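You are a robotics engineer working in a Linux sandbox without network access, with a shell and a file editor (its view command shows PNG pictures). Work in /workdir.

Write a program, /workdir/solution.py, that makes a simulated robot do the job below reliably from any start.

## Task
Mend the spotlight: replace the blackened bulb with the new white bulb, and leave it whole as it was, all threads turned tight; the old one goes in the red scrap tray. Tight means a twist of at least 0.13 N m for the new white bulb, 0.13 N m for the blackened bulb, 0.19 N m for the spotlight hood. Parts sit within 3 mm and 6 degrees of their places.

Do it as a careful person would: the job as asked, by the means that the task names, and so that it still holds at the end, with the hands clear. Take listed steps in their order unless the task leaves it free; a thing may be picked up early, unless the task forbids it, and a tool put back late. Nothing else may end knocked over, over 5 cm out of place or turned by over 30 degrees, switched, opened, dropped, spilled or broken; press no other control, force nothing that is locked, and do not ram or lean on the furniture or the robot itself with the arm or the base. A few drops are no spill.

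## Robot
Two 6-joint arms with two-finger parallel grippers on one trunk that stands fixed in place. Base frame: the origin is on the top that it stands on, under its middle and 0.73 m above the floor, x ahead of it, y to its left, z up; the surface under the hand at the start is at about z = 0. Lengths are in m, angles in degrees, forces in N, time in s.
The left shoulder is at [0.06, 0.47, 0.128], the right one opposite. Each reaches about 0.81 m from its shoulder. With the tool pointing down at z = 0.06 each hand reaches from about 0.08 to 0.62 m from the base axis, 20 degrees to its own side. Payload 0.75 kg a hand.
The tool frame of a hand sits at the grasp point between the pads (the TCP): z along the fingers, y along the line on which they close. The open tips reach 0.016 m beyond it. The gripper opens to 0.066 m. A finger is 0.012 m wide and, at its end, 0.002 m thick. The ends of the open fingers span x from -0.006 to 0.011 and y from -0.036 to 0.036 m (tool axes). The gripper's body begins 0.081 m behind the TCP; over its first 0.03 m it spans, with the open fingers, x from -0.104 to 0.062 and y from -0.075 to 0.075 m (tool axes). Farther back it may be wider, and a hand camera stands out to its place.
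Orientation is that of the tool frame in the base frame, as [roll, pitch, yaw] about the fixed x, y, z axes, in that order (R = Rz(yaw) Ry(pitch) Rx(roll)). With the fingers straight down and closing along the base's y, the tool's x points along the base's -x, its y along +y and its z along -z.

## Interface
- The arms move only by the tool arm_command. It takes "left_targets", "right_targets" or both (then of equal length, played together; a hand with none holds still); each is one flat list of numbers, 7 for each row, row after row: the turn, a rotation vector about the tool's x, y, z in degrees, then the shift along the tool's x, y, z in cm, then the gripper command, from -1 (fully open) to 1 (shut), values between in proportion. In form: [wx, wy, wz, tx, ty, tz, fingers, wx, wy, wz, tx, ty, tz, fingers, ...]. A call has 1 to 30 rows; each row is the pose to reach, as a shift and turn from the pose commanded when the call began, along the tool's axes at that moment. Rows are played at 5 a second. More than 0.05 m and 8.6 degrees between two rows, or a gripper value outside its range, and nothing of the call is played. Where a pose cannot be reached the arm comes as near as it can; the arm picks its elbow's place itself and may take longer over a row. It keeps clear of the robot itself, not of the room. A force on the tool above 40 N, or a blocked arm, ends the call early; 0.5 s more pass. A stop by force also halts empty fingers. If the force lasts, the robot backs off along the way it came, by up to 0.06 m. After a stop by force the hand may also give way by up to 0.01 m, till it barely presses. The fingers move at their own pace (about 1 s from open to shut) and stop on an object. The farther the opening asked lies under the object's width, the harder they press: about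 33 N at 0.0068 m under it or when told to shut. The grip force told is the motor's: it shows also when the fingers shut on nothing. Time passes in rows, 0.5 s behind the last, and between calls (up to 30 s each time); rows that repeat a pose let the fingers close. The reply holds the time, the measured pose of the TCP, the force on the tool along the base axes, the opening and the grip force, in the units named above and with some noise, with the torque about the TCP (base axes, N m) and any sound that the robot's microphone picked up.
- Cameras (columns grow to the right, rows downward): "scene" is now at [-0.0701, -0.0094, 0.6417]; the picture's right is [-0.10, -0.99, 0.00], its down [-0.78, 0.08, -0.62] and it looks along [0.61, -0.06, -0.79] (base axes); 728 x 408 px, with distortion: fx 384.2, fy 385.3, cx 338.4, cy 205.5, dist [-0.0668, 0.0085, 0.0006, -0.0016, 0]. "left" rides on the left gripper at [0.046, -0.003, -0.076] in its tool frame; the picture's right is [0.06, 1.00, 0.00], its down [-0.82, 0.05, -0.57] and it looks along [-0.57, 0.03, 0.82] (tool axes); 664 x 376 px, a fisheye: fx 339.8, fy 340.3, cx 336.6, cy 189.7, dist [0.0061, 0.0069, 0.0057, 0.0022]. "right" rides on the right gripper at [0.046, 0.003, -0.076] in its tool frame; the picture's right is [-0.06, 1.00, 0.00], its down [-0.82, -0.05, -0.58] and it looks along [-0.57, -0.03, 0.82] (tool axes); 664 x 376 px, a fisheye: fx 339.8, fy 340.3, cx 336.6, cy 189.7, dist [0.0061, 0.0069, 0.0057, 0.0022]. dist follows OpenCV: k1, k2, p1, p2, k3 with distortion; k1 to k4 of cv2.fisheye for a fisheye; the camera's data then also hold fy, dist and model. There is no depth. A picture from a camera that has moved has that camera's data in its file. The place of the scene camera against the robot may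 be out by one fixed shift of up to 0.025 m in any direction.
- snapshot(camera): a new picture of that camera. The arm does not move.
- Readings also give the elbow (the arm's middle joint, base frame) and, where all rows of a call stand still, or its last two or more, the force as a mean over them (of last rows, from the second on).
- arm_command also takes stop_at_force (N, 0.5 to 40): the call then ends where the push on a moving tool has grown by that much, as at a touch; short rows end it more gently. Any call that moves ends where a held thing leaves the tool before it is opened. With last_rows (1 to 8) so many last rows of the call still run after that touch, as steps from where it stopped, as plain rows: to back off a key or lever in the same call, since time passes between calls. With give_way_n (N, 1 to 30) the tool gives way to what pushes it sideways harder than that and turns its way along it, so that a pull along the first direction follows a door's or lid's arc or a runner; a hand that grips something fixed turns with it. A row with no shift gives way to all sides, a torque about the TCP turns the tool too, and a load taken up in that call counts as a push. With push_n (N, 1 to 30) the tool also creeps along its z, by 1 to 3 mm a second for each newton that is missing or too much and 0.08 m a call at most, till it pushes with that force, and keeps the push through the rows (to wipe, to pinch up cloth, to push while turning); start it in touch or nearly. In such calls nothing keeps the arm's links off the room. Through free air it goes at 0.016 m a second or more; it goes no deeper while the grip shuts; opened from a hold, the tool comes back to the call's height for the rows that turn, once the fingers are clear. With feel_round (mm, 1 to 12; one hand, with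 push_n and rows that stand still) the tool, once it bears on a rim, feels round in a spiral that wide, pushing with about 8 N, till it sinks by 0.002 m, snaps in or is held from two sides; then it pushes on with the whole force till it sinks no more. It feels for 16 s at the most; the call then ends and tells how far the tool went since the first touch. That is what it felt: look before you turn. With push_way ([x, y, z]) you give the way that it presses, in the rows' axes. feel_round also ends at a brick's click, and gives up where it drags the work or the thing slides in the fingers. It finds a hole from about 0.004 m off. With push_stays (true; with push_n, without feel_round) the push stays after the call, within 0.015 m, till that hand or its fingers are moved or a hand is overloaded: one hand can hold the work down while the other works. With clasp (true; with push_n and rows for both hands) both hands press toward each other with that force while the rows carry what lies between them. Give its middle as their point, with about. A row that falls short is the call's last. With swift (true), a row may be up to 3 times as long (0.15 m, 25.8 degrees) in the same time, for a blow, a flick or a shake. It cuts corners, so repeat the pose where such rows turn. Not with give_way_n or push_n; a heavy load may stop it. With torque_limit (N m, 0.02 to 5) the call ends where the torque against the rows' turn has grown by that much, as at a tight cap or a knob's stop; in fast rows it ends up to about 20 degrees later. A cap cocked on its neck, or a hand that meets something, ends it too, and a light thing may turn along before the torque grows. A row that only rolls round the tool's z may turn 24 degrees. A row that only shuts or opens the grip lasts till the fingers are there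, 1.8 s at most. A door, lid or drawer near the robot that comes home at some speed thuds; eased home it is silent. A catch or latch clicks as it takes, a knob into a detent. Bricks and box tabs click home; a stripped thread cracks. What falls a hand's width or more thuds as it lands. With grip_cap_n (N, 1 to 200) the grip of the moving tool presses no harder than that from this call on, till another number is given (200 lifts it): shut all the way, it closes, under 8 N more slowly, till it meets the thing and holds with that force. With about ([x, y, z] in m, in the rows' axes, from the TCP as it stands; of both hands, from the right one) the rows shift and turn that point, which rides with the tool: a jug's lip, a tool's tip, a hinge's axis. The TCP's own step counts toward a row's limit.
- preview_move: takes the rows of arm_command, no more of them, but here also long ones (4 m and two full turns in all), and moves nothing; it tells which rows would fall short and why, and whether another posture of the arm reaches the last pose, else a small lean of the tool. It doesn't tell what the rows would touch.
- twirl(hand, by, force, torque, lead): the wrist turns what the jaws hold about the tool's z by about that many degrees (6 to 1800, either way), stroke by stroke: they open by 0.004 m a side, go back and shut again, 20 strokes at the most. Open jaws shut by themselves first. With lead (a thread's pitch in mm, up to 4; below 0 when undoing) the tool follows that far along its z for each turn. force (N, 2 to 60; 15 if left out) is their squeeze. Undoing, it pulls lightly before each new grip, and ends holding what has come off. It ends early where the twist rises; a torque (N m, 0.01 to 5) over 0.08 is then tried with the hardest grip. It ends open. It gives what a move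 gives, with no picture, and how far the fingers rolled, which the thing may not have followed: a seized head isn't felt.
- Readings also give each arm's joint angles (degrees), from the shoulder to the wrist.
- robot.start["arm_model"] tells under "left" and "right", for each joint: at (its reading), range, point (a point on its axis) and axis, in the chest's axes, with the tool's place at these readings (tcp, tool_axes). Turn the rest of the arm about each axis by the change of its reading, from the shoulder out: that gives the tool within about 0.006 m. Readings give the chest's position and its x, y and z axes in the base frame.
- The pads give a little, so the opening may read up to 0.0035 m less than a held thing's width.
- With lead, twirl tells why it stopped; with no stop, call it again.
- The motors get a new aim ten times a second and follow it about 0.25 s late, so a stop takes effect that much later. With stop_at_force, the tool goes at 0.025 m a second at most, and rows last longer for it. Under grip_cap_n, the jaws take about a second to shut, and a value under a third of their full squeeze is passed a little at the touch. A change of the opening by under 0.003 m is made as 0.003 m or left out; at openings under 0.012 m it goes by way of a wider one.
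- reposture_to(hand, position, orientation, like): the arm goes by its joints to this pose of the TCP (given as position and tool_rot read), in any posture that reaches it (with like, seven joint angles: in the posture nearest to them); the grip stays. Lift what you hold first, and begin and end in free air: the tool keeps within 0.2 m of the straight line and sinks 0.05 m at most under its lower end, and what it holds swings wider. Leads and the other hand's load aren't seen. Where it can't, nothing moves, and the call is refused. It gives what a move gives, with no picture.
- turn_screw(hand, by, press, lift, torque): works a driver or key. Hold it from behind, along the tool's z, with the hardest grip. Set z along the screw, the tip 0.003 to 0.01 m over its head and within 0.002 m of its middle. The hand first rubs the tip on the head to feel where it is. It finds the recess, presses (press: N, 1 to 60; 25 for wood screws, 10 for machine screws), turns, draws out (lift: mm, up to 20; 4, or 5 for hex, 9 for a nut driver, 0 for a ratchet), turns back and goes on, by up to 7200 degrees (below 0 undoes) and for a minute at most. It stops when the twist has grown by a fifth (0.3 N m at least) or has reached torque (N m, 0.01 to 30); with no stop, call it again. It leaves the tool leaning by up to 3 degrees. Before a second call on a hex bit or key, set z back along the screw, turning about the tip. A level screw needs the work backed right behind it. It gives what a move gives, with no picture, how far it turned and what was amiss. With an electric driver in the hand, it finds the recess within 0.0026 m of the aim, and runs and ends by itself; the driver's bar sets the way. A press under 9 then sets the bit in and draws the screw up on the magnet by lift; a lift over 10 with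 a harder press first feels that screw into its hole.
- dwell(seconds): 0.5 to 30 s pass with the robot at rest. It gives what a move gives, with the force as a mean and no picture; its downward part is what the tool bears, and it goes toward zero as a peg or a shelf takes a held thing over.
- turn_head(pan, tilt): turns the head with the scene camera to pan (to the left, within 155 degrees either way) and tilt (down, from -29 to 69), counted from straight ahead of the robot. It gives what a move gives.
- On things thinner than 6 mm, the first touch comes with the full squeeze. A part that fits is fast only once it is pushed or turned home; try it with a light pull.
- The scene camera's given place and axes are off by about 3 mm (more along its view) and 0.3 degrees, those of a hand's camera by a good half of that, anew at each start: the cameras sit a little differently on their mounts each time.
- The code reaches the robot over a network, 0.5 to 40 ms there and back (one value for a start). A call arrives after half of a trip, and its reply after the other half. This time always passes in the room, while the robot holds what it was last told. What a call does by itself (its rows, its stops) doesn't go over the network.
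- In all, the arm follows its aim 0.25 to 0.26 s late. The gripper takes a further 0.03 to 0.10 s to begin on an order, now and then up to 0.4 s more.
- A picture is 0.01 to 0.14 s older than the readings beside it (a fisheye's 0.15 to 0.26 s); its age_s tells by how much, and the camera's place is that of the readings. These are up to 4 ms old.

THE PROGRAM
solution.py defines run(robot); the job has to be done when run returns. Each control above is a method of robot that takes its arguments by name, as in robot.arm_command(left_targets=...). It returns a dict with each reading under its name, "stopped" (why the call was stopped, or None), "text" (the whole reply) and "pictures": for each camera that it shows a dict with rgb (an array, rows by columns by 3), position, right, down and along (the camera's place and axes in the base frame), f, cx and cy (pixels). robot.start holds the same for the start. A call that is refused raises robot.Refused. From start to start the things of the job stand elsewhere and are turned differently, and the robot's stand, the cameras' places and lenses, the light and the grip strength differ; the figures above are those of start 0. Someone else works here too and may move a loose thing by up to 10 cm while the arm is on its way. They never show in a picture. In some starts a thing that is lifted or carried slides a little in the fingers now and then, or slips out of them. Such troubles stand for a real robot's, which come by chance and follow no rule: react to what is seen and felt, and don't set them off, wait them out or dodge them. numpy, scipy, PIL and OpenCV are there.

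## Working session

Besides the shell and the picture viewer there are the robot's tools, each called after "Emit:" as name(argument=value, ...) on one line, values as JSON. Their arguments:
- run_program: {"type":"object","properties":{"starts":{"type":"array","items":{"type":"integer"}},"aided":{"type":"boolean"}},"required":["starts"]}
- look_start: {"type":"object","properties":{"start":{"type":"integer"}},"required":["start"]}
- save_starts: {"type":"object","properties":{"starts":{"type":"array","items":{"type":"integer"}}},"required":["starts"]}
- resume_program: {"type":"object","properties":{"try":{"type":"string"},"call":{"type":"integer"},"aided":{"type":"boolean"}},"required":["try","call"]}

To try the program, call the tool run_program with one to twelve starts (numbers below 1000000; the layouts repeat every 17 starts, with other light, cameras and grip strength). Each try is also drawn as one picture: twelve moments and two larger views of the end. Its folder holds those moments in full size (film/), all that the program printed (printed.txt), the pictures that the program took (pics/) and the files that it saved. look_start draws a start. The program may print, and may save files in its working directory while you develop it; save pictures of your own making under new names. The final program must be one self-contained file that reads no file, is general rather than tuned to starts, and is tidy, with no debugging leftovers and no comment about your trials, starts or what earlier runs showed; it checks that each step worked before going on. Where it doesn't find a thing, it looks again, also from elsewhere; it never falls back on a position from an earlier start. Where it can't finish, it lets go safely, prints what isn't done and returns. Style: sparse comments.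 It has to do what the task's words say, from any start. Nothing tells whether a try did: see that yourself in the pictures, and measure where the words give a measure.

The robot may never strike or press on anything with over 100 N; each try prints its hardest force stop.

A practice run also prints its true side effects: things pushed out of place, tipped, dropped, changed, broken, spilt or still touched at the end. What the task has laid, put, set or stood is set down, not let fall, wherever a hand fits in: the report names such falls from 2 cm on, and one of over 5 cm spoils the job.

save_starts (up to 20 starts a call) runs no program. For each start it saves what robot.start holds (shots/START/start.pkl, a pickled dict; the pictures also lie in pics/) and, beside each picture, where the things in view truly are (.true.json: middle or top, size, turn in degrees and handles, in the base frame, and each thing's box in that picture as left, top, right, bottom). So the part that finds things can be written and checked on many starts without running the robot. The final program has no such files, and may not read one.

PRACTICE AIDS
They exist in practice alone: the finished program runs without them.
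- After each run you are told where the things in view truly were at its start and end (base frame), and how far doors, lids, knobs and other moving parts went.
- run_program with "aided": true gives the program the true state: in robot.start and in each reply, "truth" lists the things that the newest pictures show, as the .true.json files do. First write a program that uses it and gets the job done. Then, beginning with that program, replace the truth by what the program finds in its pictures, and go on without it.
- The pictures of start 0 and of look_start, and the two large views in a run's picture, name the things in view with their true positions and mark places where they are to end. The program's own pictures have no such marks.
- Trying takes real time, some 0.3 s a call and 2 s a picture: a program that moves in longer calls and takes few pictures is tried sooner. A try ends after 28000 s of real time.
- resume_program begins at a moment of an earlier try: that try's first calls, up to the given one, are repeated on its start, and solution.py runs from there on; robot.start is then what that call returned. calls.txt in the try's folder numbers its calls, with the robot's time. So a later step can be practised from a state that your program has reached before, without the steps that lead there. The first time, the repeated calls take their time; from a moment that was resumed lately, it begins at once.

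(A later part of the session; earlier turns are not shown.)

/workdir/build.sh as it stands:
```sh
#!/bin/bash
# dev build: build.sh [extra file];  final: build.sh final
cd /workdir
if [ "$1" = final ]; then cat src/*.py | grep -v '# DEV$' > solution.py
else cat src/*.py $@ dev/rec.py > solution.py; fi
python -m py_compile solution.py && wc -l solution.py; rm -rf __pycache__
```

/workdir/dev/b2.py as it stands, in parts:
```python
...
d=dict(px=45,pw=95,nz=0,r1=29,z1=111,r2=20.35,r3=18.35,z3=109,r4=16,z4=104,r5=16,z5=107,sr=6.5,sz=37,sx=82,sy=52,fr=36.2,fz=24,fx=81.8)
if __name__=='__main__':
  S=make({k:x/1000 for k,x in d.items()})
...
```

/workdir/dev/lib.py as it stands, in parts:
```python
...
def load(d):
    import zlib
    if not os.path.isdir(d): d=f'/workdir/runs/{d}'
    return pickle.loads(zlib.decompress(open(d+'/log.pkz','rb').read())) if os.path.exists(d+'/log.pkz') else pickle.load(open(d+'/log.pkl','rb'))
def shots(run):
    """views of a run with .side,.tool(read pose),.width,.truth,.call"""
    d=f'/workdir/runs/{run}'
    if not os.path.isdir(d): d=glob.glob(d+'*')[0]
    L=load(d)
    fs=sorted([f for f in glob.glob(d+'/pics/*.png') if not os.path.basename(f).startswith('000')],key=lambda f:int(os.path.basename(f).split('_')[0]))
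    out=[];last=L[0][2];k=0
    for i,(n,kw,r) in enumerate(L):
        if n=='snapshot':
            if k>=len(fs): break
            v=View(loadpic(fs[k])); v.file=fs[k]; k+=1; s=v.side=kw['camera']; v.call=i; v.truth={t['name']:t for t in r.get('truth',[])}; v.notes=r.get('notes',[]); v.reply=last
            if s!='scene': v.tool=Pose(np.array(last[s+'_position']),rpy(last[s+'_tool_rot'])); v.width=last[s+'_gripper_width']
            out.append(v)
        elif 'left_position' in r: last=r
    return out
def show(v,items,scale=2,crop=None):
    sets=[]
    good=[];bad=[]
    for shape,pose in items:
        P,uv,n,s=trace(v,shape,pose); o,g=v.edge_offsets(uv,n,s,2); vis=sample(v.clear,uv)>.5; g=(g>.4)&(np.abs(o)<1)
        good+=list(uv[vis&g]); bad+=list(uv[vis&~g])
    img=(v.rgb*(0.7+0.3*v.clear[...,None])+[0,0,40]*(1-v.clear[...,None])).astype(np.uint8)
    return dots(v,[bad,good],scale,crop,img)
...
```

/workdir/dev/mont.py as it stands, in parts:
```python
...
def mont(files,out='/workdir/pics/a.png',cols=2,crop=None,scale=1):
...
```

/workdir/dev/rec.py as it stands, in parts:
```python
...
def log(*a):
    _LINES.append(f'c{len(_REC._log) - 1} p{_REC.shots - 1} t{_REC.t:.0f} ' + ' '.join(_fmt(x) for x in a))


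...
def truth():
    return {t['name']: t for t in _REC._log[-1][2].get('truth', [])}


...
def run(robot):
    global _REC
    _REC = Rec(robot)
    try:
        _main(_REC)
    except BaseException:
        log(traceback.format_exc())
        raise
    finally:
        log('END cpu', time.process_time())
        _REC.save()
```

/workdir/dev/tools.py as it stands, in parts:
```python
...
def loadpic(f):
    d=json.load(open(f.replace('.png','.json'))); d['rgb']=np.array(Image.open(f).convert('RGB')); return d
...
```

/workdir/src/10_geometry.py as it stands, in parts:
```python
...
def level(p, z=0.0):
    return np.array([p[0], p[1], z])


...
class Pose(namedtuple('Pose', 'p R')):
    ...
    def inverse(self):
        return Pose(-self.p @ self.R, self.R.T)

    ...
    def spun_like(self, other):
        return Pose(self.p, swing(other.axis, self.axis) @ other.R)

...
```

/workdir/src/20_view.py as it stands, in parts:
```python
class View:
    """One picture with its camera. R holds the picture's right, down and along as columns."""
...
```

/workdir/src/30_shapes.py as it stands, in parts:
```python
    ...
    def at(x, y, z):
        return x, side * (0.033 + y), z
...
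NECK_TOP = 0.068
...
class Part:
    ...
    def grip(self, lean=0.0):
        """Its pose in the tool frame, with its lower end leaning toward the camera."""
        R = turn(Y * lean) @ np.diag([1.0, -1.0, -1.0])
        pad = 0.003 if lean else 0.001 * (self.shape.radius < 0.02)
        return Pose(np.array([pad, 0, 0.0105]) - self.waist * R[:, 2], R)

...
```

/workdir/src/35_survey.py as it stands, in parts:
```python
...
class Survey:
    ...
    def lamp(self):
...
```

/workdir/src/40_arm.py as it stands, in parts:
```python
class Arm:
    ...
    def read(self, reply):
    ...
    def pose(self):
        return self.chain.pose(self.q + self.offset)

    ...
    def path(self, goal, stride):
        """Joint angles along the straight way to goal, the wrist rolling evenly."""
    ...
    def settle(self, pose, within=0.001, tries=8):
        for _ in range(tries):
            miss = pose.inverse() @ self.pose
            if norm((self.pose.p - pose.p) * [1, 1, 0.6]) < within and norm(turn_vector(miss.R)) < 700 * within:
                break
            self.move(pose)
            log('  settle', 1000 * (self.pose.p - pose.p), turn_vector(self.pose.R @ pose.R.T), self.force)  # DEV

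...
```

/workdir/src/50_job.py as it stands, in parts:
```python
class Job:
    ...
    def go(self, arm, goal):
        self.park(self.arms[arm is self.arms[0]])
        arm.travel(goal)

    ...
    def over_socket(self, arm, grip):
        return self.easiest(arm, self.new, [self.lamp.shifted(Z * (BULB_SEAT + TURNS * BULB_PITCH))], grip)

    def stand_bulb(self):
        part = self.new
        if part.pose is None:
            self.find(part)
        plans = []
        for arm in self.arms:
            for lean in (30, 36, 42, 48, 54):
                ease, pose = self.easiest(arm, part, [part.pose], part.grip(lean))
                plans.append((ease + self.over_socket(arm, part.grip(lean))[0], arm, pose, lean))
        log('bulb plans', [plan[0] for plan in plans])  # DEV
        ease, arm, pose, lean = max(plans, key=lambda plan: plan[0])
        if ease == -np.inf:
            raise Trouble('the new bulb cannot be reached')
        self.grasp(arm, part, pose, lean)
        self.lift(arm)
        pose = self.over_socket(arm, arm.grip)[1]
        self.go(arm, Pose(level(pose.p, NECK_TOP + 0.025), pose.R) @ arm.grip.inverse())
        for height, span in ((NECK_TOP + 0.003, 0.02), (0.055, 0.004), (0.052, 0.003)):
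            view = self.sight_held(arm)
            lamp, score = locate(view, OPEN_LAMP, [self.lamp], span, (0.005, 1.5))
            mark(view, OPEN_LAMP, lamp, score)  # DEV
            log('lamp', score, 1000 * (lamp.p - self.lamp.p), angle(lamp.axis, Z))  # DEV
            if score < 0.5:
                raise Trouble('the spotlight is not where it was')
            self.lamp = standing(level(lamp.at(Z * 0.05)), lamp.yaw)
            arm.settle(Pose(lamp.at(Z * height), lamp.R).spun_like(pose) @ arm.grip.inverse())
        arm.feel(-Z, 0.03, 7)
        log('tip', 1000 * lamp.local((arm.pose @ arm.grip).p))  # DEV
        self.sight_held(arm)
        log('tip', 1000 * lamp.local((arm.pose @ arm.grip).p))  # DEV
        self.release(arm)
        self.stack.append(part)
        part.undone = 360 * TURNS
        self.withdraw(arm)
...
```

```bash
cd /workdir/dev && cat > fits.py <<'EOF'
"""fits.py run:pic run:pic ... [cols=3 scale=.8]  -> pics/a.png with the marked fits"""
from lib import *
def viewof(run,k,cache={}):
    if run not in cache:
        d=glob.glob(f'/workdir/runs/{run}')[0] if '_' in run else glob.glob(f'/workdir/runs/{run}_*')[0]
        L=load(d); fs=sorted([f for f in glob.glob(d+'/pics/*.png') if int(os.path.basename(f).split('_')[0])>0],key=lambda f:int(os.path.basename(f).split('_')[0]))
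        cache[run]=(fs,[r for n,kw,r in L if n=='snapshot'])
    fs,S=cache[run]; v=View(loadpic(fs[k])); v.fits=[]; v.truth={t['name']:t for t in S[k].get('truth',[])}; v.clear0=v.clear.copy()
    for tag,kw in S[k].get('notes',[]):
        if tag=='view': v.p,v.R=kw['p'],kw['R']; v.tool=kw['tool'] and Pose(*kw['tool'])
        if tag=='fit':
            c=np.float32(np.unpackbits(kw['clear'])[:v.clear.size].reshape(v.clear.shape)); v.fits.append((globals().get(kw['shape']),Pose(*kw['pose']),kw['score'],c))
    if v.fits: v.clear=v.fits[0][3]
    return v
if __name__=='__main__':
    kw=dict(cols=3,scale=.8); out=[]; run=None
    for a in sys.argv[1:]:
        if '=' in a: k,x=a.split('='); kw[k]=eval(x); continue
        if ':' in a: run,a=a.split(':')
        v=viewof(run,int(a)); im=show(v,[(s,p) for s,p,_,_ in v.fits if s],1)
        cv2.putText(im,f'{run} p{a} '+' '.join(f'{f[2]:.2f}' for f in v.fits),(5,im.shape[0]-8),0,.6,(255,255,0),2); out.append(im)
    mont(out,**kw)
EOF
grep -v '  settle' ../runs/017_start0/log.txt | cut -c1-150 | head -130
```

```text
c4 p0 t5 fingers left [-1.2  1.5  0.1] 0.9416
c8 p1 t10 fingers right [-0.3 -1.3  2.1] 0.948
c11 p2 t12 best_of [0.94 0.51 0.42]
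c11 p2 t12 tray [0.149 0.13 ]
c11 p2 t12 best_of [0.98 0.06]
c11 p2 t12 survey [ 0.29 -0.03  0.  ] 3.936 [0.214 0.206 0.   ] [ 0.239 -0.197 -0.001]
c14 p3 t18 true_up right 0.8508 [ 1.3  0.9 -1.1 -1.9  0.9 -0.9] [ -7.2 -12.6   0. ]
c20 p4 t30 true_up left 0.8243 [ 0.6 -1.7  2.6  1.4 -2.7 -0.4] [ -7.2 -12.6   0. ]
c25 p5 t37 best_of [0.93 0.5 0.44]
c25 p5 t37 tray [0.149 0.13 ]
c25 p5 t37 best_of [0.98 0.07]
c25 p5 t37 survey [ 0.282 -0.042  0.   ] 3.949 [0.207 0.193 0.   ] [ 0.232 -0.209 -0.001]
c25 p5 t37 candidates [[0.524 [ 0.191 -0.169  0.029]] [0.4263 [ 0.162 -0.157  0.03 ]]]
c29 p6 t46 inspect new bulb 0.7467 [ 0.18  -0.174  0.019] 14.66 61.65
c35 p7 t56 sight hood 0.7644 [281.8 -41.2  59.4] [-0.5  1.3 -0.6] 0.113
c39 p8 t60 sight hood 0.7614 [282.2 -41.5  59.2] [ 0.346 -0.23  -0.258] 0.2073
c41 p8 t62 shut hood 0.0564 [ 0.6 -0.5  6.6] [-0.02  -0.127 -0.54 ]
c42 p8 t65   roll -60 91.85 -0.04455 [-1.5 -3.9  9.4] 0.0564 [281.9 -41.9  99.7]
c43 p8 t68   roll -246.9 -154.8 -0.006905 [-0.7 -2.9  4.8] 0.0564 [282.5 -41.6 100.1]
c45 p8 t73   roll 310.4 154.6 -0.002692 [-0.4 -0.1  1.5] 0.066 [280.7 -41.8  97.9]
c47 p9 t74 sight hood 0.7418 [282.2 -41.6  60.7] [-0.3 -0.   1.6] 0.3145
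c50 p10 t76 sight hood 0.7156 [282.2 -41.4  60.7] [0.048 0.466 0.047] 0.1864
c51 p10 t77 shut hood 0.057 [-0.2  0.4 -5.3] [ 0.069 -0.063  0.184]
c52 p10 t81   roll -309.9 -154.3 -0.01399 [ 1.2  0.6 -8.1] 0.057 [282.3 -41.6 103.3]
c54 p10 t86   roll 309.6 154.3 -0.002263 [1.6 3.3 0. ] 0.066 [283.2 -40.6 106.5]
c56 p11 t86 sight hood 0.7132 [282.1 -41.4  61.9] [-0.252  0.089 -0.387] 0.2519
c60 p12 t89 sight hood 0.724 [281.9 -41.7  61.8] [-0.165 -0.037 -0.145] 0.1552
c63 p12 t92 shut hood 0.0564 [1.4 2.2 0.1] [-0.364 -0.266 -0.67 ]
c64 p12 t96   roll -309.5 -154.3 -0.03728 [-1.  -1.3 -7.2] 0.0564 [282.5 -41.7 103.5]
c66 p12 t100   roll 309.6 154.3 0.01941 [ 2.   1.  -0.3] 0.066 [282.6 -40.3 106.1]
c68 p13 t101 sight hood 0.726 [282.1 -41.4  63.2] [-0.403  0.256  0.643] 0.1972
c71 p13 t104 shut hood 0.057 [-0.5 -0.9 -1.7] [ 0.5 -0.   1.8]
c72 p13 t108   roll -309.9 -154.6 -0.02247 [ 1.2  1.3 -1.2] 0.057 [282.1 -42.  108.2]
c73 p13 t109   feel [ 0.001 -0.001  0.2  ] [ 0.6  1.6 -1.8]
c74 p13 t110   feel [-0.2 -0.   1.9] [-1.2  0.8 -1.4]
c75 p13 t110   feel [-0.3 -0.5  2.7] [ 1.2  1.6 -2.4]
c76 p13 t111   feel [-0.1 -0.2  3. ] [ 1.5  1.3 -1.5]
c77 p13 t112   feel [-0.4 -0.1  4.3] [ 0.6  0.7 -3. ]
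c78 p13 t112   feel [-0.1  0.3  5.8] [ 0.6  1.2 -2.2]
c79 p13 t113   feel [-0.2  0.6  9.3] [ 0.9  2.3 -1.5]
c80 p13 t115 spot [ 0.385 -0.26   0.   ] 1.991
c85 p14 t126 held hood 0.7413 [0.9 0.1 1.5] 0.5981
c87 p14 t127   feel [-0.8  0.7 -2.6] [0.  0.6 1.8]
c88 p14 t128   feel [-1.4  0.3 -6.3] [1.5 1.  0.3]
c89 p14 t129   feel [ 0.1 -0.3 -7.7] [-2.1 -1.1 -0.2]
c90 p14 t130   feel [ 0.7 -0.1 -8.1] [-4.5 -2.3  2.3]
c91 p14 t130   feel [ 1.1  0.1 -8.3] [-2.3 -1.  13.9]
c91 p14 t130 touch [ 2.3 -0.3  0.2]
c98 p15 t138 sight lens 0.8032 [282.2 -42.4  66.3] [ 0.1 -0.8 -1.7] 0.02653
c102 p16 t142 sight lens 0.7762 [282.3 -41.8  66.6] [0.06  0.528 0.25 ] 0.0518
c105 p16 t145 shut lens 0.0474 [0.3 0.6 0.1] [ 0.2 -0.7  1. ]
c107 p16 t148 spot [ 0.06  -0.215  0.   ] 1.991
c111 p17 t154 held lens 0.5989 [ 0.4 -0.4  1.3] 0.4001
c113 p17 t156   feel [ 0.   0.5 -3.1] [-0.3  0.6  1. ]
c114 p17 t156   feel [-0.1 -0.6 -5.4] [0.3 0.1 1.1]
c115 p17 t157   feel [-0.3 -0.2 -7.8] [-0.6  0.3  1.4]
c116 p17 t158   feel [-0.2  0.4 -9.6] [-0.6  0.5  2.8]
c117 p17 t159   feel [-0.2  0.5 -9.8] [-0.8 -4.6 13.3]
c117 p17 t159 touch [ 0.059 -0.284 -0.095]
c125 p18 t174 sight blackened bulb 0.5822 [281.8 -37.3  27.2] [-0.5  4.5  1.2] 0.008067
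c129 p19 t178 sight blackened bulb 0.5269 [281.9 -42.8  23.1] [ 0.1 -5.4 -4.1] 0.04006
c134 p20 t181 sight blackened bulb 0.5471 [281.9 -42.6  23.3] [-0.035  0.143  0.165] 0.02591
c137 p20 t184 shut blackened bulb 0.0375 [1.3 2.8 3.5] [-0.141 -0.328 -0.011]
c138 p20 t186   roll -60 91.01 -0.06779 [3.4 5.7 3.1] 0.0375 [283.5 -42.9  85.1]
c139 p20 t189   roll -246 -154.7 -0.07299 [ 0.2 -0.8  5.3] 0.0375 [281.3 -42.9  86.7]
c141 p20 t194   roll 310.3 154.5 0.01784 [0.6 2.1 0.4] 0.0505 [281.3 -44.1  85.4]
c143 p21 t195 sight blackened bulb 0.5345 [281.8 -42.2  26.1] [ 0.01  -0.217  0.832] 0.4295
c145 p21 t197 shut blackened bulb 0.0375 [-2.2 -2.8  0.7] [-0.407 -0.028  0.508]
c146 p21 t201   roll -310 -154 0.01612 [-3.3 -4.9  3. ] 0.0375 [281.4 -42.6  90.4]
c148 p21 t205   roll 309.3 154.2 0.02982 [-0.6 -1.1 -0.4] 0.0505 [282.6 -42.   90.5]
c150 p22 t206 sight blackened bulb 0.6056 [282.  -42.8  28.2] [ 0.105 -0.454 -0.657] 0.3606
c153 p22 t209 shut blackened bulb 0.0372 [ 0.2  0.3 -3. ] [-0.5  0.1  2.1]
c154 p22 t213   roll -308.9 -154.3 -0.04952 [-0.4 -1.4 -3.2] 0.0372 [281.5 -43.1  94.3]
c156 p22 t217   roll 309.9 154.6 -0.007908 [ 0.2  0.4 -2. ] 0.0512 [283.9 -43.5  96.5]
c158 p23 t218 sight blackened bulb 0.6104 [281.8 -42.8  30.8] [-0.4 -0.6 -2. ] 0.2539
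c162 p24 t221 sight blackened bulb 0.6537 [281.9 -42.9  30.8] [0.002 0.207 0.006] 0.03374
c166 p24 t224 shut blackened bulb 0.0372 [ 0.6  1.8 -0.8] [ 0.291 -0.266  0.729]
c167 p24 t228   roll -309.9 -154.4 0.002451 [-0.4  0.3 -2.3] 0.0375 [280.8 -43.3  95.7]
c168 p24 t229   feel [ 0.112 -0.399  0.706] [ 1.2  0.3 -2.8]
c169 p24 t229   feel [ 0.4 -0.2  2.8] [-0.3  0.3 -1.3]
c170 p24 t230   feel [0.4 0.7 4.5] [ 1.3  3.3 -1.3]
c171 p24 t231   feel [ 0.4 -0.4  6.4] [ 1.1  1.9 -2.2]
c172 p24 t232   feel [ 0.  -0.3  7.6] [ 0.1 -0.1 -1.8]
c174 p24 t234 tray plan right 2.635 45
c179 p25 t247 held blackened bulb 0.7972 [ 1.5 -1.2  1.1] 1.019
c181 p25 t248   feel [ 1.1 -0.5 -4.2] [-0.3 -1.2  1.3]
c182 p25 t249   feel [ 1.1  0.1 -5.4] [0.2 1.1 0.9]
c183 p25 t250   feel [-0.4 -0.2 -7.2] [0.9 0.  1.3]
c184 p25 t250   feel [-0.4 -0.2 -9.9] [-1.4 -5.2 -0.2]
c185 p25 t251   feel [  0.3   0.4 -10.6] [-0.2  0.6  1.9]
c186 p25 t252   feel [  0.4   0.5 -11. ] [0.  0.8 2.2]
c187 p25 t253   feel [  0.3   0.9 -11.3] [-0.7  0.3  4.2]
c188 p25 t253   feel [  0.5   0.4 -11.4] [-0.8 -2.5  4.5]
c189 p25 t254   feel [  0.9   0.2 -12.4] [-0.6 -2.9  4.7]
c190 p25 t255   feel [  0.9  -0.1 -13.1] [ 0.5 -1.1  5.7]
c190 p25 t255 touch [-0.7  0.5 -3.6]
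c195 p26 t260 bulb plans [-inf -inf -inf 0.7486 1.383 1.824 2.181 2.698 2.98 2.952]
c199 p27 t269 sight new bulb 0.5625 [ 151.4 -181.2    3.7] [-0.916 -0.549 -0.386] 62.24
c204 p28 t273 sight new bulb 0.4919 [ 152.2 -181.2    4. ] [0.722 0.001 0.281] 62.33
c208 p28 t277 shut new bulb 0.0372 [0.9 0.1 2.7] [0.936 0.171 0.673]
c214 p29 t286 held new bulb 0.5846 [ 2.   0.3 -0.4] 1.74
c214 p29 t286 lamp 0.4525 [19.5  3.9  1. ] 2.838
c214 p29 t286 Traceback (most recent call last):
  File "solution.py", line 1262, in run
    _main(_REC)
    ~~~~~^^^^^^
  File "solution.py", line 1180, in run
    job.stand_bulb()
    ~~~~~~~~~~~~~~^^
  File "solution.py", line 1116, in stand_bulb
    raise Trouble('the spotlight is not where it was')
<run_path>.Trouble: the spotlight is not where it was

c214 p29 t286 END cpu 12.78
```

```bash
cd /workdir/dev && python fits.py 017:14 17 18 20 23 25 27 28 29; grep settle ../runs/017_start0/log.txt | sed -n '1,40p'
```

```text
c36 p7 t57   settle [ 0.2 -0.  -1.8] [-0.033  0.08   0.015] [0.5 1.8 0.2]
c40 p8 t61   settle [-0.375  0.113 -0.348] [-0.007  0.113 -0.087] [1.  0.1 1.7]
c57 p11 t87   settle [ 0.168 -0.421  0.022] [-0.04   0.032 -0.009] [0.8 1.8 0.4]
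c61 p12 t90   settle [-0.401 -0.447 -0.85 ] [-0.333  0.041 -0.017] [-1.9 -3.5 -0.5]
c62 p12 t90   settle [ 0.073  0.357 -0.77 ] [-0.134  0.036 -0.012] [ 0.8 -0.7 -1.5]
c69 p13 t102   settle [-0.3 -0.1 -2.6] [0.172 0.021 0.027] [2.5 4.8 0.5]
c70 p13 t103   settle [-0.2   -0.396  0.459] [-0.024  0.122 -0.096] [ 0.1 -0.5 -2.3]
c86 p14 t127   settle [ 1.2 -0.4  0.5] [-0.087  0.343 -0.122] [ 0.7 -0.5 -0.1]
c99 p15 t139   settle [ 0.2  0.7 -1.1] [-0.253 -0.093 -0.31 ] [ 3.1  4.9 -0.1]
c103 p16 t143   settle [ 1.1 -1.5 -3.1] [-0.014 -0.041 -0.064] [1.6 2.3 0. ]
c104 p16 t144   settle [-0.117 -0.141  0.837] [0.032 0.04  0.014] [-1.4 -3.5 -1.1]
c112 p17 t155   settle [ 0.3 -0.8  1.7] [-0.22  -0.338  0.213] [0.6 0.9 0.7]
c126 p18 t174   settle [ 0.724 -0.122 -0.461] [ 0.067 -0.004 -0.005] [-2.3 -4.8 -0.2]
c130 p19 t178   settle [-1.9  1.  -3.4] [-0.211  0.235  0.128] [ 2.3  4.2 -0.3]
c131 p19 t179   settle [ 0.241 -0.573  0.284] [-0.103 -0.068 -0.186] [ 1.9  4.4 -0.1]
c135 p20 t182   settle [1.3 0.9 1.6] [ 0.101 -0.158 -0.011] [-1.3 -3.  -0.4]
c136 p20 t182   settle [-0.473  0.247 -0.003] [-0.004  0.142  0.001] [1.1 1.2 1.5]
c144 p21 t196   settle [-0.359  0.088  0.193] [ 0.098  0.234 -0.018] [-2.2 -3.2 -0.9]
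c151 p22 t207   settle [-1.  -0.6 -3. ] [-0.316  0.159 -0.282] [2.  5.6 0.1]
c152 p22 t208   settle [ 0.212 -0.049 -0.616] [-0.042 -0.139  0.311] [ 0.1  0.3 -0.8]
c159 p23 t219   settle [0.754 0.544 0.179] [ 0.287  0.009 -0.401] [-0.8 -0.3 -0.7]
c163 p24 t222   settle [-0.3 -1.  -2.4] [-0.51   0.159  0.199] [-0.8 -1.3  0. ]
c164 p24 t222   settle [-0.7  0.9 -1.6] [ 0.087 -0.075  0.014] [ 2.7  3.4 -1.7]
c165 p24 t223   settle [-0.058  0.31  -0.074] [ 0.082 -0.072  0.107] [ 1.1  1.7 -1.7]
c180 p25 t248   settle [-1.7  0.6  1.5] [ 0.141 -0.194  0.106] [ 0.1 -0.4  0.3]
c200 p27 t270   settle [ 1.7 -0.2  0.3] [-0.215 -0.341  0.025] [-1.5 -2.5 -1.6]
c201 p27 t270   settle [0.203 0.545 0.468] [-0.055  0.072 -0.323] [ 0.4  1.8 -0.5]
c205 p28 t274   settle [-1.2 -0.1 -1.4] [ 0.19  -0.071  0.101] [0.9 0.3 1.1]
c206 p28 t275   settle [-1.  -0.   0.4] [-0.128  0.093  0.255] [-1.4 -1.2  0.3]
c207 p28 t276   settle [ 0.284 -0.23   0.361] [-0.02   0.003  0.034] [-0.1 -1.   0.9]
```

View /workdir/pics/a.png

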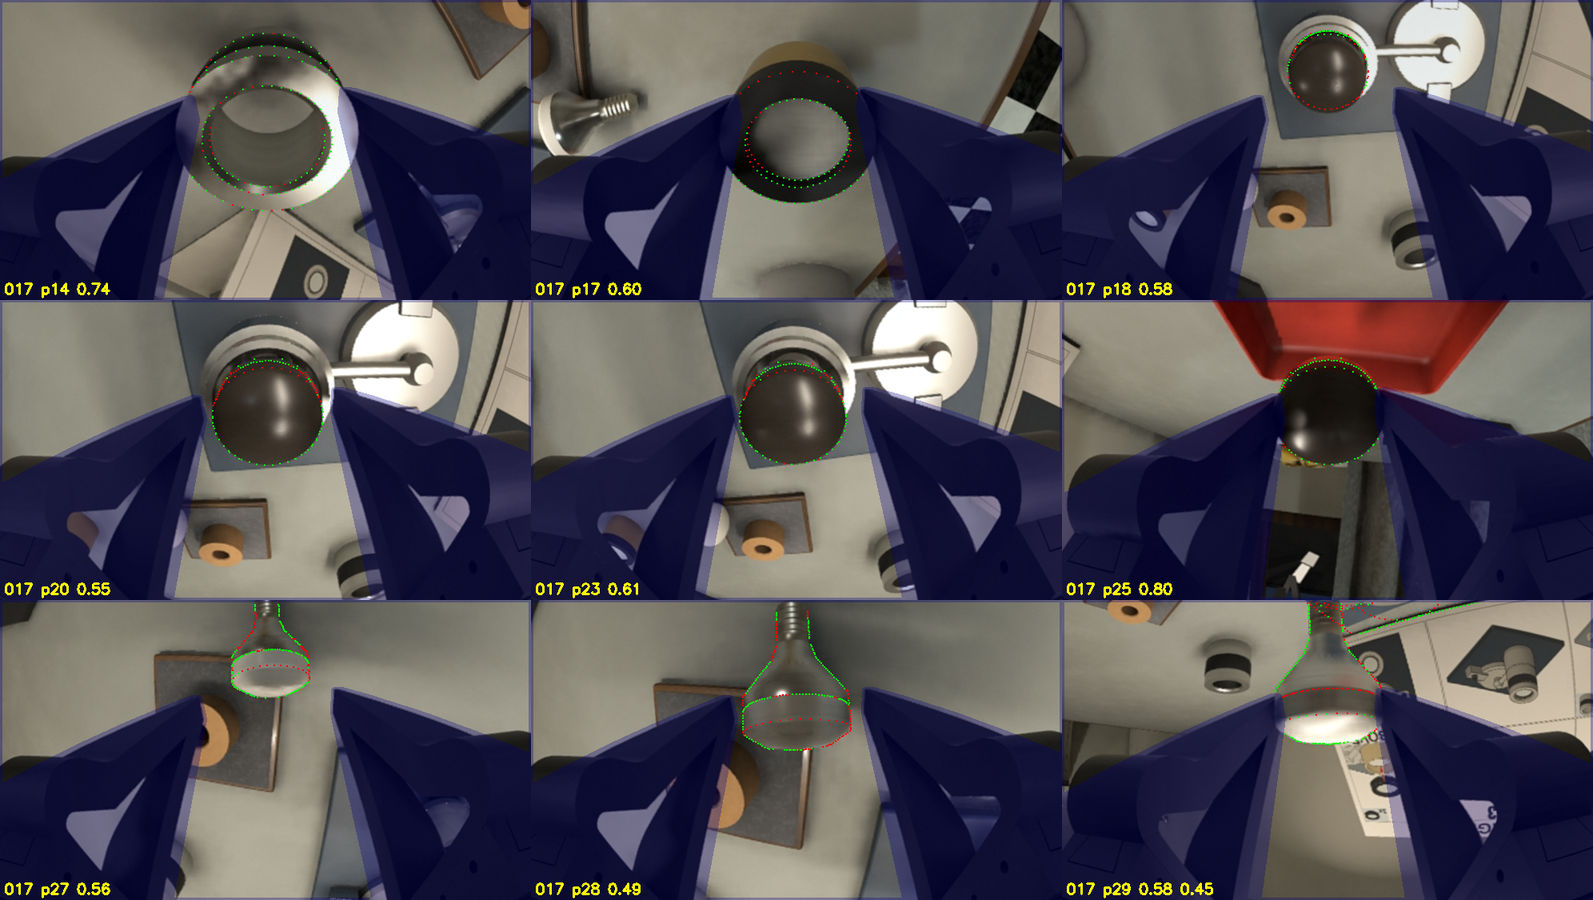

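```bash
cd /workdir && python - <<'EOF'
s=open('/workdir/src/50_job.py').read()
s=s.replace('''        self.go(arm, Pose(level(pose.p, NECK_TOP + 0.025), pose.R) @ arm.grip.inverse())
        for height, span in ((NECK_TOP + 0.003, 0.02), (0.055, 0.004), (0.052, 0.003)):
''','''        self.go(arm, Pose(pose.at([-0.09, 0.05, 0.06]), pose.R) @ arm.grip.inverse())
        for height, span in ((0.055, 0.02), (0.052, 0.005), (0.052, 0.002)):
''')
s=s.replace('''            arm.settle(Pose(lamp.at(Z * height), lamp.R)''','''            if span > 0.01:
                arm.settle(Pose(lamp.at(Z * 0.085), lamp.R).spun_like(pose) @ arm.grip.inverse(), 0.003)
            arm.settle(Pose(lamp.at(Z * height), lamp.R)''')
s=s.replace("plans.append((ease + self.over_socket(arm, part.grip(lean))[0], arm, pose, lean))","plans.append((ease + self.over_socket(arm, part.grip(lean))[0] - lean / 30, arm, pose, lean))")
open('/workdir/src/50_job.py','w').write(s)
EOF
./build.sh
```

```text
1270 solution.py
```

Emit:
run_program(starts=[0,1,5,10], aided=true)

```text
start 0: the program crashed; ended at 301 s after 236 calls; force stops 0; side effects: new bulb is still touched; picture: runs/018_start0/film.png
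truly, at the start (base frame, m): swivel spotlight middle [0.333, -0.043, 0.034], turned -86.0 degrees; frosted lens middle [0.288, -0.046, 0.099], turned -86.0 degrees; new white bulb middle [0.183, -0.178, 0.019], turned -165.0 degrees; spotlight hood middle [0.288, -0.046, 0.086], turned -86.0 degrees; dud tray top [0.21, 0.185, 0.004], turned -92.0 degrees; bulb board middle [0.242, -0.212, 0.015], turned -88.0 degrees; red scrap tray middle [0.21, 0.185, 0.015], turned -92.0 degrees; leaflet middle [0.56, 0.01, 0.133], turned -91.0 degrees
truly, at the end (base frame, m): swivel spotlight middle [0.333, -0.043, 0.034], turned -86.0 degrees; reflector collar middle [0.065, -0.218, 0.014], turned -40.0 degrees; frosted lens middle [0.066, -0.218, 0.031], turned -40.0 degrees; new white bulb middle [0.338, -0.137, 0.127], turned 160.0 degrees; spotlight hood middle [0.386, -0.263, 0.026], turned -103.0 degrees; blackened bulb middle [0.222, 0.196, 0.019], turned -63.0 degrees; dud tray top [0.211, 0.187, 0.004], turned -92.0 degrees; bulb board middle [0.242, -0.212, 0.015], turned -88.0 degrees; yellow napkin middle [0.287, 0.592, 0.023], its own corners [[0.274, 0.602, 0.007], [0.323, 0.527, 0.005], [0.292, 0.556, 0.046], [0.3, 0.644, 0.005]], 15% lying open; leaflet middle [0.56, 0.01, 0.133], turned -91.0 degrees; white linen tub middle [0.3, 0.595, 0.015], turned -90.0 degrees; red scrap tray middle [0.211, 0.187, 0.015], turned -92.0 degrees
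Traceback (most recent call last):
  File "solution.py", line 1264, in run
    _main(_REC)
    ~~~~~^^^^^^
  File "solution.py", line 1182, in run
    job.stand_bulb()
    ~~~~~~~~~~~~~~^^
  File "solution.py", line 1116, in stand_bulb
    raise Trouble('the spotlight is not where it was')
<run_path>.Trouble: the spotlight is not where it was

start 1: the program crashed; ended at 323 s after 235 calls; force stops 0; side effects: new bulb is still touched; picture: runs/018_start1/film.png
truly, at the start (base frame, m): swivel spotlight middle [0.165, -0.058, 0.034], turned -90.0 degrees; frosted lens middle [0.12, -0.058, 0.099], turned -90.0 degrees; new white bulb middle [0.215, -0.256, 0.018], turned -43.0 degrees; spotlight hood middle [0.12, -0.058, 0.086], turned -90.0 degrees; dud tray top [0.287, 0.208, 0.004], turned -95.0 degrees; bulb board middle [0.271, -0.258, 0.015], turned -74.0 degrees; red scrap tray middle [0.287, 0.208, 0.015], turned -95.0 degrees; leaflet middle [0.56, 0.023, 0.133], turned -106.0 degrees
truly, at the end (base frame, m): swivel spotlight middle [0.164, -0.056, 0.034], turned -91.0 degrees; reflector collar middle [0.072, -0.254, 0.014], turned -77.0 degrees; frosted lens middle [0.072, -0.254, 0.031], turned -77.0 degrees; new white bulb middle [0.017, -0.024, 0.132], turned 13.0 degrees; spotlight hood middle [0.336, -0.055, 0.026], turned -103.0 degrees; blackened bulb middle [0.281, 0.229, 0.019], turned -77.0 degrees; dud tray top [0.287, 0.208, 0.004], turned -95.0 degrees; yellow napkin middle [0.287, 0.592, 0.023], its own corners [[0.274, 0.602, 0.007], [0.323, 0.527, 0.005], [0.292, 0.556, 0.046], [0.3, 0.644, 0.005]], 15% lying open; white linen tub middle [0.3, 0.595, 0.015], turned -90.0 degrees; red scrap tray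 middle [0.287, 0.208, 0.015], turned -95.0 degrees; bulb board middle [0.271, -0.258, 0.015], turned -74.0 degrees
Traceback (most recent call last):
  File "solution.py", line 1264, in run
    _main(_REC)
    ~~~~~^^^^^^
  File "solution.py", line 1182, in run
    job.stand_bulb()
    ~~~~~~~~~~~~~~^^
  File "solution.py", line 1116, in stand_bulb
    raise Trouble('the spotlight is not where it was')
<run_path>.Trouble: the spotlight is not where it was

start 5: the program crashed; ended at 200 s after 142 calls; force stops 0; side effects: none; picture: runs/018_start5/film.png
truly, at the start (base frame, m): swivel spotlight middle [0.311, -0.023, 0.034], turned -96.0 degrees; frosted lens middle [0.266, -0.019, 0.099], turned -96.0 degrees; new white bulb middle [0.301, -0.199, 0.015], turned -110.0 degrees; spotlight hood middle [0.266, -0.019, 0.086], turned -96.0 degrees; dud tray top [0.288, 0.179, 0.004], turned -70.0 degrees; red scrap tray middle [0.288, 0.179, 0.015], turned -70.0 degrees; leaflet middle [0.573, -0.023, 0.133], turned -99.0 degrees; bulb board middle [0.208, -0.236, 0.015], turned -69.0 degrees
truly, at the end (base frame, m): swivel spotlight middle [0.31, -0.026, 0.034], turned -95.0 degrees; reflector collar middle [0.307, -0.337, 0.014], turned -127.0 degrees; frosted lens middle [0.307, -0.337, 0.031], turned -127.0 degrees; new white bulb middle [0.301, -0.199, 0.015], turned -110.0 degrees; spotlight hood middle [0.094, -0.143, 0.026], turned -77.0 degrees; blackened bulb middle [0.265, -0.022, 0.06], turned -156.0 degrees; dud tray top [0.288, 0.179, 0.004], turned -70.0 degrees; red scrap tray middle [0.288, 0.179, 0.015], turned -70.0 degrees; bulb board middle [0.208, -0.236, 0.015], turned -69.0 degrees; leaflet middle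 [0.573, -0.023, 0.133], turned -99.0 degrees
Traceback (most recent call last):
  File "solution.py", line 1264, in run
    _main(_REC)
    ~~~~~^^^^^^
  File "solution.py", line 1181, in run
    job.scrap()
    ~~~~~~~~~^^
  File "solution.py", line 1077, in scrap
    arm = self.fetch(part, arm)
  File "solution.py", line 1037, in fetch
    self.take_off(arm, part)
    ~~~~~~~~~~~~~^^^^^^^^^^^
  File "solution.py", line 985, in take_off
    self.unscrew(arm, part)
    ~~~~~~~~~~~~^^^^^^^^^^^
  File "solution.py", line 992, in unscrew
    self.regrip(arm, 155)
    ~~~~~~~~~~~^^^^^^^^^^
  File "solution.py", line 978, in regrip
    self.close_in(arm, part, part.grip())
    ~~~~~~~~~~~~~^^^^^^^^^^^^^^^^^^^^^^^^
  File "solution.py", line 933, in close_in
    self.sight(arm, part, span)
    ~~~~~~~~~~^^^^^^^^^^^^^^^^^
  File "solution.py", line 907, in sight
    raise Trouble(f'the {part.name} is not where it was')
<run_path>.Trouble: the blackened bulb is not where it was

start 10: the program crashed; ended at 293 s after 230 calls; force stops 0; side effects: none; picture: runs/018_start10/film.png
truly, at the start (base frame, m): swivel spotlight middle [0.321, -0.035, 0.034], turned -93.0 degrees; frosted lens middle [0.276, -0.032, 0.099], turned -93.0 degrees; new white bulb middle [0.215, -0.262, 0.018], turned 46.0 degrees; spotlight hood middle [0.276, -0.032, 0.086], turned -93.0 degrees; dud tray top [0.291, 0.182, 0.004], turned -121.0 degrees; red scrap tray middle [0.291, 0.182, 0.015], turned -121.0 degrees; bulb board middle [0.254, -0.228, 0.015], turned -60.0 degrees; leaflet middle [0.565, 0.008, 0.133], turned -96.0 degrees
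truly, at the end (base frame, m): swivel spotlight middle [0.321, -0.035, 0.034], turned -93.0 degrees; reflector collar middle [0.401, -0.277, 0.014], turned -132.0 degrees; frosted lens middle [0.401, -0.277, 0.031], turned -132.0 degrees; new white bulb middle [0.215, -0.262, 0.018], turned 46.0 degrees; spotlight hood middle [0.12, -0.123, 0.026], turned -86.0 degrees; blackened bulb middle [0.292, 0.193, 0.019], turned -62.0 degrees; dud tray top [0.292, 0.184, 0.004], turned -121.0 degrees; red scrap tray middle [0.292, 0.184, 0.015], turned -121.0 degrees; yellow napkin middle [0.287, 0.592, 0.023], its own corners [[0.274, 0.602, 0.007], [0.323, 0.527, 0.005], [0.292, 0.556, 0.046], [0.3, 0.644, 0.005]], 15% lying open; white linen tub middle [0.3, 0.595, 0.015], turned -90.0 degrees; leaflet middle [0.565, 0.008, 0.133], turned -96.0 degrees; bulb board middle [0.254, -0.228, 0.015], turned -60.0 degrees
Traceback (most recent call last):
  File "solution.py", line 1264, in run
    _main(_REC)
    ~~~~~^^^^^^
  File "solution.py", line 1182, in run
    job.stand_bulb()
    ~~~~~~~~~~~~~~^^
  File "solution.py", line 1105, in stand_bulb
    raise Trouble('the new bulb cannot be reached')
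<run_path>.Trouble: the new bulb cannot be reached
```

```bash
cd /workdir/dev && python - <<'EOF'
s=open('rec.py').read()
s=s.replace('''    except BaseException:
        log(traceback.format_exc())
        raise
''','''    except Exception as e:
        where = ' '.join(f'{f.name}:{f.lineno}' for f in traceback.extract_tb(e.__traceback__)[2:])
        log('CRASH', repr(e), where)
        print('CRASH', repr(e), where)
''')
open('rec.py','w').write(s)
EOF
for s in 0 1; do grep -v '  settle\|  feel' ../runs/018_start$s/log.txt | grep '^c' | tail -9 | cut -c1-150; done; grep '^c' ../runs/018_start5/log.txt | grep -v '  settle' | sed -n '15,200p' | cut -c1-120 | grep -v '  feel'
```

```text
c212 p24 t270 touch [ 0.3  0.2 -4.3]
c217 p25 t276 bulb plans [-inf -inf -inf -0.8084 -0.3979 0.8452 0.9814 1.287 1.378 1.15]
c221 p26 t284 sight new bulb 0.5856 [ 152.1 -180.9    3.6] [-0.673 -0.336 -0.463] 62.17
c225 p27 t288 sight new bulb 0.4929 [ 152.2 -180.8    3.5] [ 0.164  0.166 -0.056] 62.36
c230 p27 t292 shut new bulb 0.0372 [-0.6 -1.6 -0.3] [-0.029 -0.108  0.239]
c236 p28 t301 held new bulb 0.6583 [ 1.  -0.2 -1.7] 1.607
c236 p28 t301 lamp 0 [-20. -20.   0.] 0
c236 p28 t301 Traceback (most recent call last):
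c236 p28 t301 END cpu 12.29
c212 p26 t287 touch [0.314 0.484 0.949]
c217 p27 t292 bulb plans [-inf -inf -inf -inf -inf -inf -inf -0.1124 0.633 0.6827]
c223 p28 t307 sight new bulb 0.5912 [ 227.1 -262.3   11.3] [-6.2  0.9 -4.8] 83.19
c227 p29 t311 sight new bulb 0.6226 [ 227.5 -262.8   10.4] [ 0.461 -0.479 -0.913] 83.38
c229 p29 t313 shut new bulb 0.0374 [0.  1.2 4.5] [-1.1  0.6 -0.6]
c235 p30 t323 held new bulb 0.4864 [-0.566 -0.055 -0.08 ] 0.5138
c235 p30 t323 lamp 0 [-20. -20.   0.] 0
c235 p30 t323 Traceback (most recent call last):
c235 p30 t323 END cpu 12.64
c33 p7 t54 sight hood 0.8046 [260.1 -15.6  59.9] [-0.4  1.5 -0.1] 0.1032
c37 p8 t58 sight hood 0.8127 [260.4 -15.8  59.9] [ 0.255 -0.148 -0.009] 0.2009
c41 p8 t62 shut hood 0.057 [ 2.7  5.9 -2.5] [ 0.408 -0.05  -0.454]
c42 p8 t65   roll -60 89.97 -0.05908 [ 4.6  8.2 -1.4] 0.0564 [261.6 -17.5 100.6]
c43 p8 t68   roll -245 -155.2 -0.05501 [ 1.1  0.7 -1.8] 0.0564 [259.2 -17.5 101.8]
c45 p8 t73   roll 310.6 154.6 -0.007742 [-0.6  0.2 -0.4] 0.0659 [259.8 -18.1 102.5]
c47 p9 t74 sight hood 0.7832 [259.9 -16.4  61.2] [0.9 1.1 0.4] 0.1247
c56 p9 t81 shut hood 0.0572 [-1.  -0.7 -0.1] [-1.5 -0.2  3.3]
c57 p9 t85   roll -309.7 -154.2 -0.08177 [0.5 0.8 0.6] 0.0572 [261.7 -15.7 106.5]
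c59 p9 t90   roll 309.5 154.2 -0.01177 [1.5 1.1 0.7] 0.0659 [260.7 -14.8 108.1]
c61 p10 t91 sight hood 0.7751 [260.1 -15.9  62.5] [-1.8 -0.5 -3. ] 0.5468
c65 p11 t93 sight hood 0.7661 [260.1 -16.3  62.6] [0.348 0.048 0.132] 0.209
c69 p11 t97 shut hood 0.0564 [2.4 5.8 0.6] [-0.429 -0.159  0.782]
c70 p11 t101   roll -309.8 -154.3 -0.04204 [2.3 2.9 0.3] 0.0564 [261.  -16.5 105.5]
c72 p11 t106   roll 309.5 154.2 0.03779 [ 2.3  2.3 -0.1] 0.0659 [260.  -17.3 106.1]
c74 p12 t107 sight hood 0.7553 [260.2 -16.3  63.9] [-1.  -0.  -0.7] 0.4717
c77 p12 t110 shut hood 0.057 [-0.4 -1.7  0.3] [ 0.9 -0.6 -1.4]
c78 p12 t114   roll -309.4 -154.3 -0.009281 [ 0.  -0.9  2. ] 0.057 [259.7 -17.5 104.2]
c85 p12 t121 spot [ 0.09  -0.145  0.   ] 1.994
c90 p13 t129 held hood 0.7892 [ 1.9 -0.1 -1.4] 0.9077
c96 p13 t134 touch [0.6 1.  0.2]
c103 p14 t143 sight lens 0.8464 [260.7 -17.3  66.9] [ 0.8 -0.7 -1.1] 0.003894
c106 p15 t146 sight lens 0.8318 [260.7 -17.5  67.1] [-0.063 -0.187  0.208] 0.06964
c108 p15 t148 shut lens 0.0478 [-0.3 -2.8  3.5] [-0.095  0.211 -0.47 ]
c110 p15 t151 spot [ 0.305 -0.335  0.   ] 1.994
c114 p16 t157 held lens 0.872 [-0.216  0.034 -0.467] 0.3679
c119 p16 t161 touch [ 0.99  -0.082  0.841]
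c129 p17 t182 sight blackened bulb 0.5731 [263.6 -22.   27.5] [ 2.9 -4.5  1.5] 0.005972
c134 p18 t187 sight blackened bulb 0.4799 [264.8 -22.5  28. ] [ 1.2 -0.5  0.5] 0.01406
c136 p18 t189 shut blackened bulb 0.0373 [-1.7  4.3  2. ] [-0.663 -0.867 -0.016]
c137 p18 t191   roll -60 90.94 -0.1408 [-5.6 15.7  1.6] 0.0367 [265.7 -17.2  89.6]
c138 p18 t194   roll -245.9 -155.2 -0.0759 [ 1.4 -4.9 -4.3] 0.0367 [258.9 -28.2  90.8]
c140 p18 t199   roll 311.2 154.9 -0.00677 [-1.1  2.3  0.9] 0.0508 [262.6 -23.1  90.1]
c142 p19 t200 sight blackened bulb 0.288 [261.3 -26.1  31.4] [2.4 3.9 2.1] 0.73
c142 p19 t200 Traceback (most recent call last):
c142 p19 t200 END cpu 6.651
```

```bash
cd /workdir/dev && python fits.py 018_start0:28 018_start1:30 018_start5:17 18 19 018_start1:18 19 21 018_start10:18; python - <<'EOF'
from fits import *
for k in (16,17,18,19):
    v=viewof('018_start5',k); print(k,{n:t['centre'] for n,t in v.truth.items() if n in('swivel spotlight','blackened bulb')})
print(v.truth['blackened bulb'])
EOF
grep -h 'fingers\|true_up' ../runs/018_start5/log.txt;  grep 'c4[89] \|c5[0-6] ' ../runs/018_start5/log.txt
```

```text
16 {'swivel spotlight': [0.31, -0.024, 0.034]}
17 {'swivel spotlight': [0.31, -0.024, 0.034], 'blackened bulb': [0.266, -0.019, 0.058]}
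18 {'swivel spotlight': [0.31, -0.024, 0.034], 'blackened bulb': [0.266, -0.019, 0.058]}
19 {'swivel spotlight': [0.31, -0.026, 0.034], 'blackened bulb': [0.265, -0.022, 0.06]}
{'name': 'blackened bulb', 'centre': [0.265, -0.022, 0.06], 'size': [0.039, 0.039, 0.064], 'yaw': -156.0, 'tilt': 0, 'foot_top_z': [0.028, 0.092]}
c4 p0 t5 fingers left [-0.435 -0.166 -0.525] 0.9495
c8 p1 t10 fingers right [-1.  -0.8 -1.5] 0.9706
c14 p3 t18 true_up right 0.8485 [ 1.   0.4 -0.6 -1.2  0.5  1.1] [ 7.6 -6.3  0. ]
c18 p4 t29 true_up left 0.8662 [ 1.7 -0.   0.5 -3.  -0.5 -0.2] [ 7.6 -6.3  0. ]
c48 p9 t74   settle [ 0.3 -0.6  1.5] [ 0.189 -0.243  0.001] [-1.7 -3.2  0. ]
c49 p9 t75   settle [-0.2  1.  -0.5] [ 0.184  0.056 -0.094] [-2.5 -4.5 -0.2]
c50 p9 t76   settle [-0.214  0.701  0.973] [-0.02   0.149 -0.104] [-0.9 -1.  -0.3]
c51 p9 t77   settle [ 0.2 -0.4 -1. ] [-0.219  0.047 -0.001] [1.9 3.1 0.4]
c52 p9 t78   settle [ 0.39   0.421 -0.917] [-0.014 -0.05  -0.098] [ 2.5  4.5 -0.3]
c53 p9 t78   settle [-1.  -0.4 -1.8] [-0.131  0.255  0.407] [ 1.7  5.2 -1.2]
c54 p9 t79   settle [-0.184 -0.886 -0.412] [-0.119  0.05   0.002] [-0.3  1.9 -0.6]
c55 p9 t80   settle [0.9 1.3 2.9] [ 0.389 -0.239 -0.004] [-1.6 -1.5 -1.3]
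c56 p9 t81 shut hood 0.0572 [-1.  -0.7 -0.1] [-1.5 -0.2  3.3]
```

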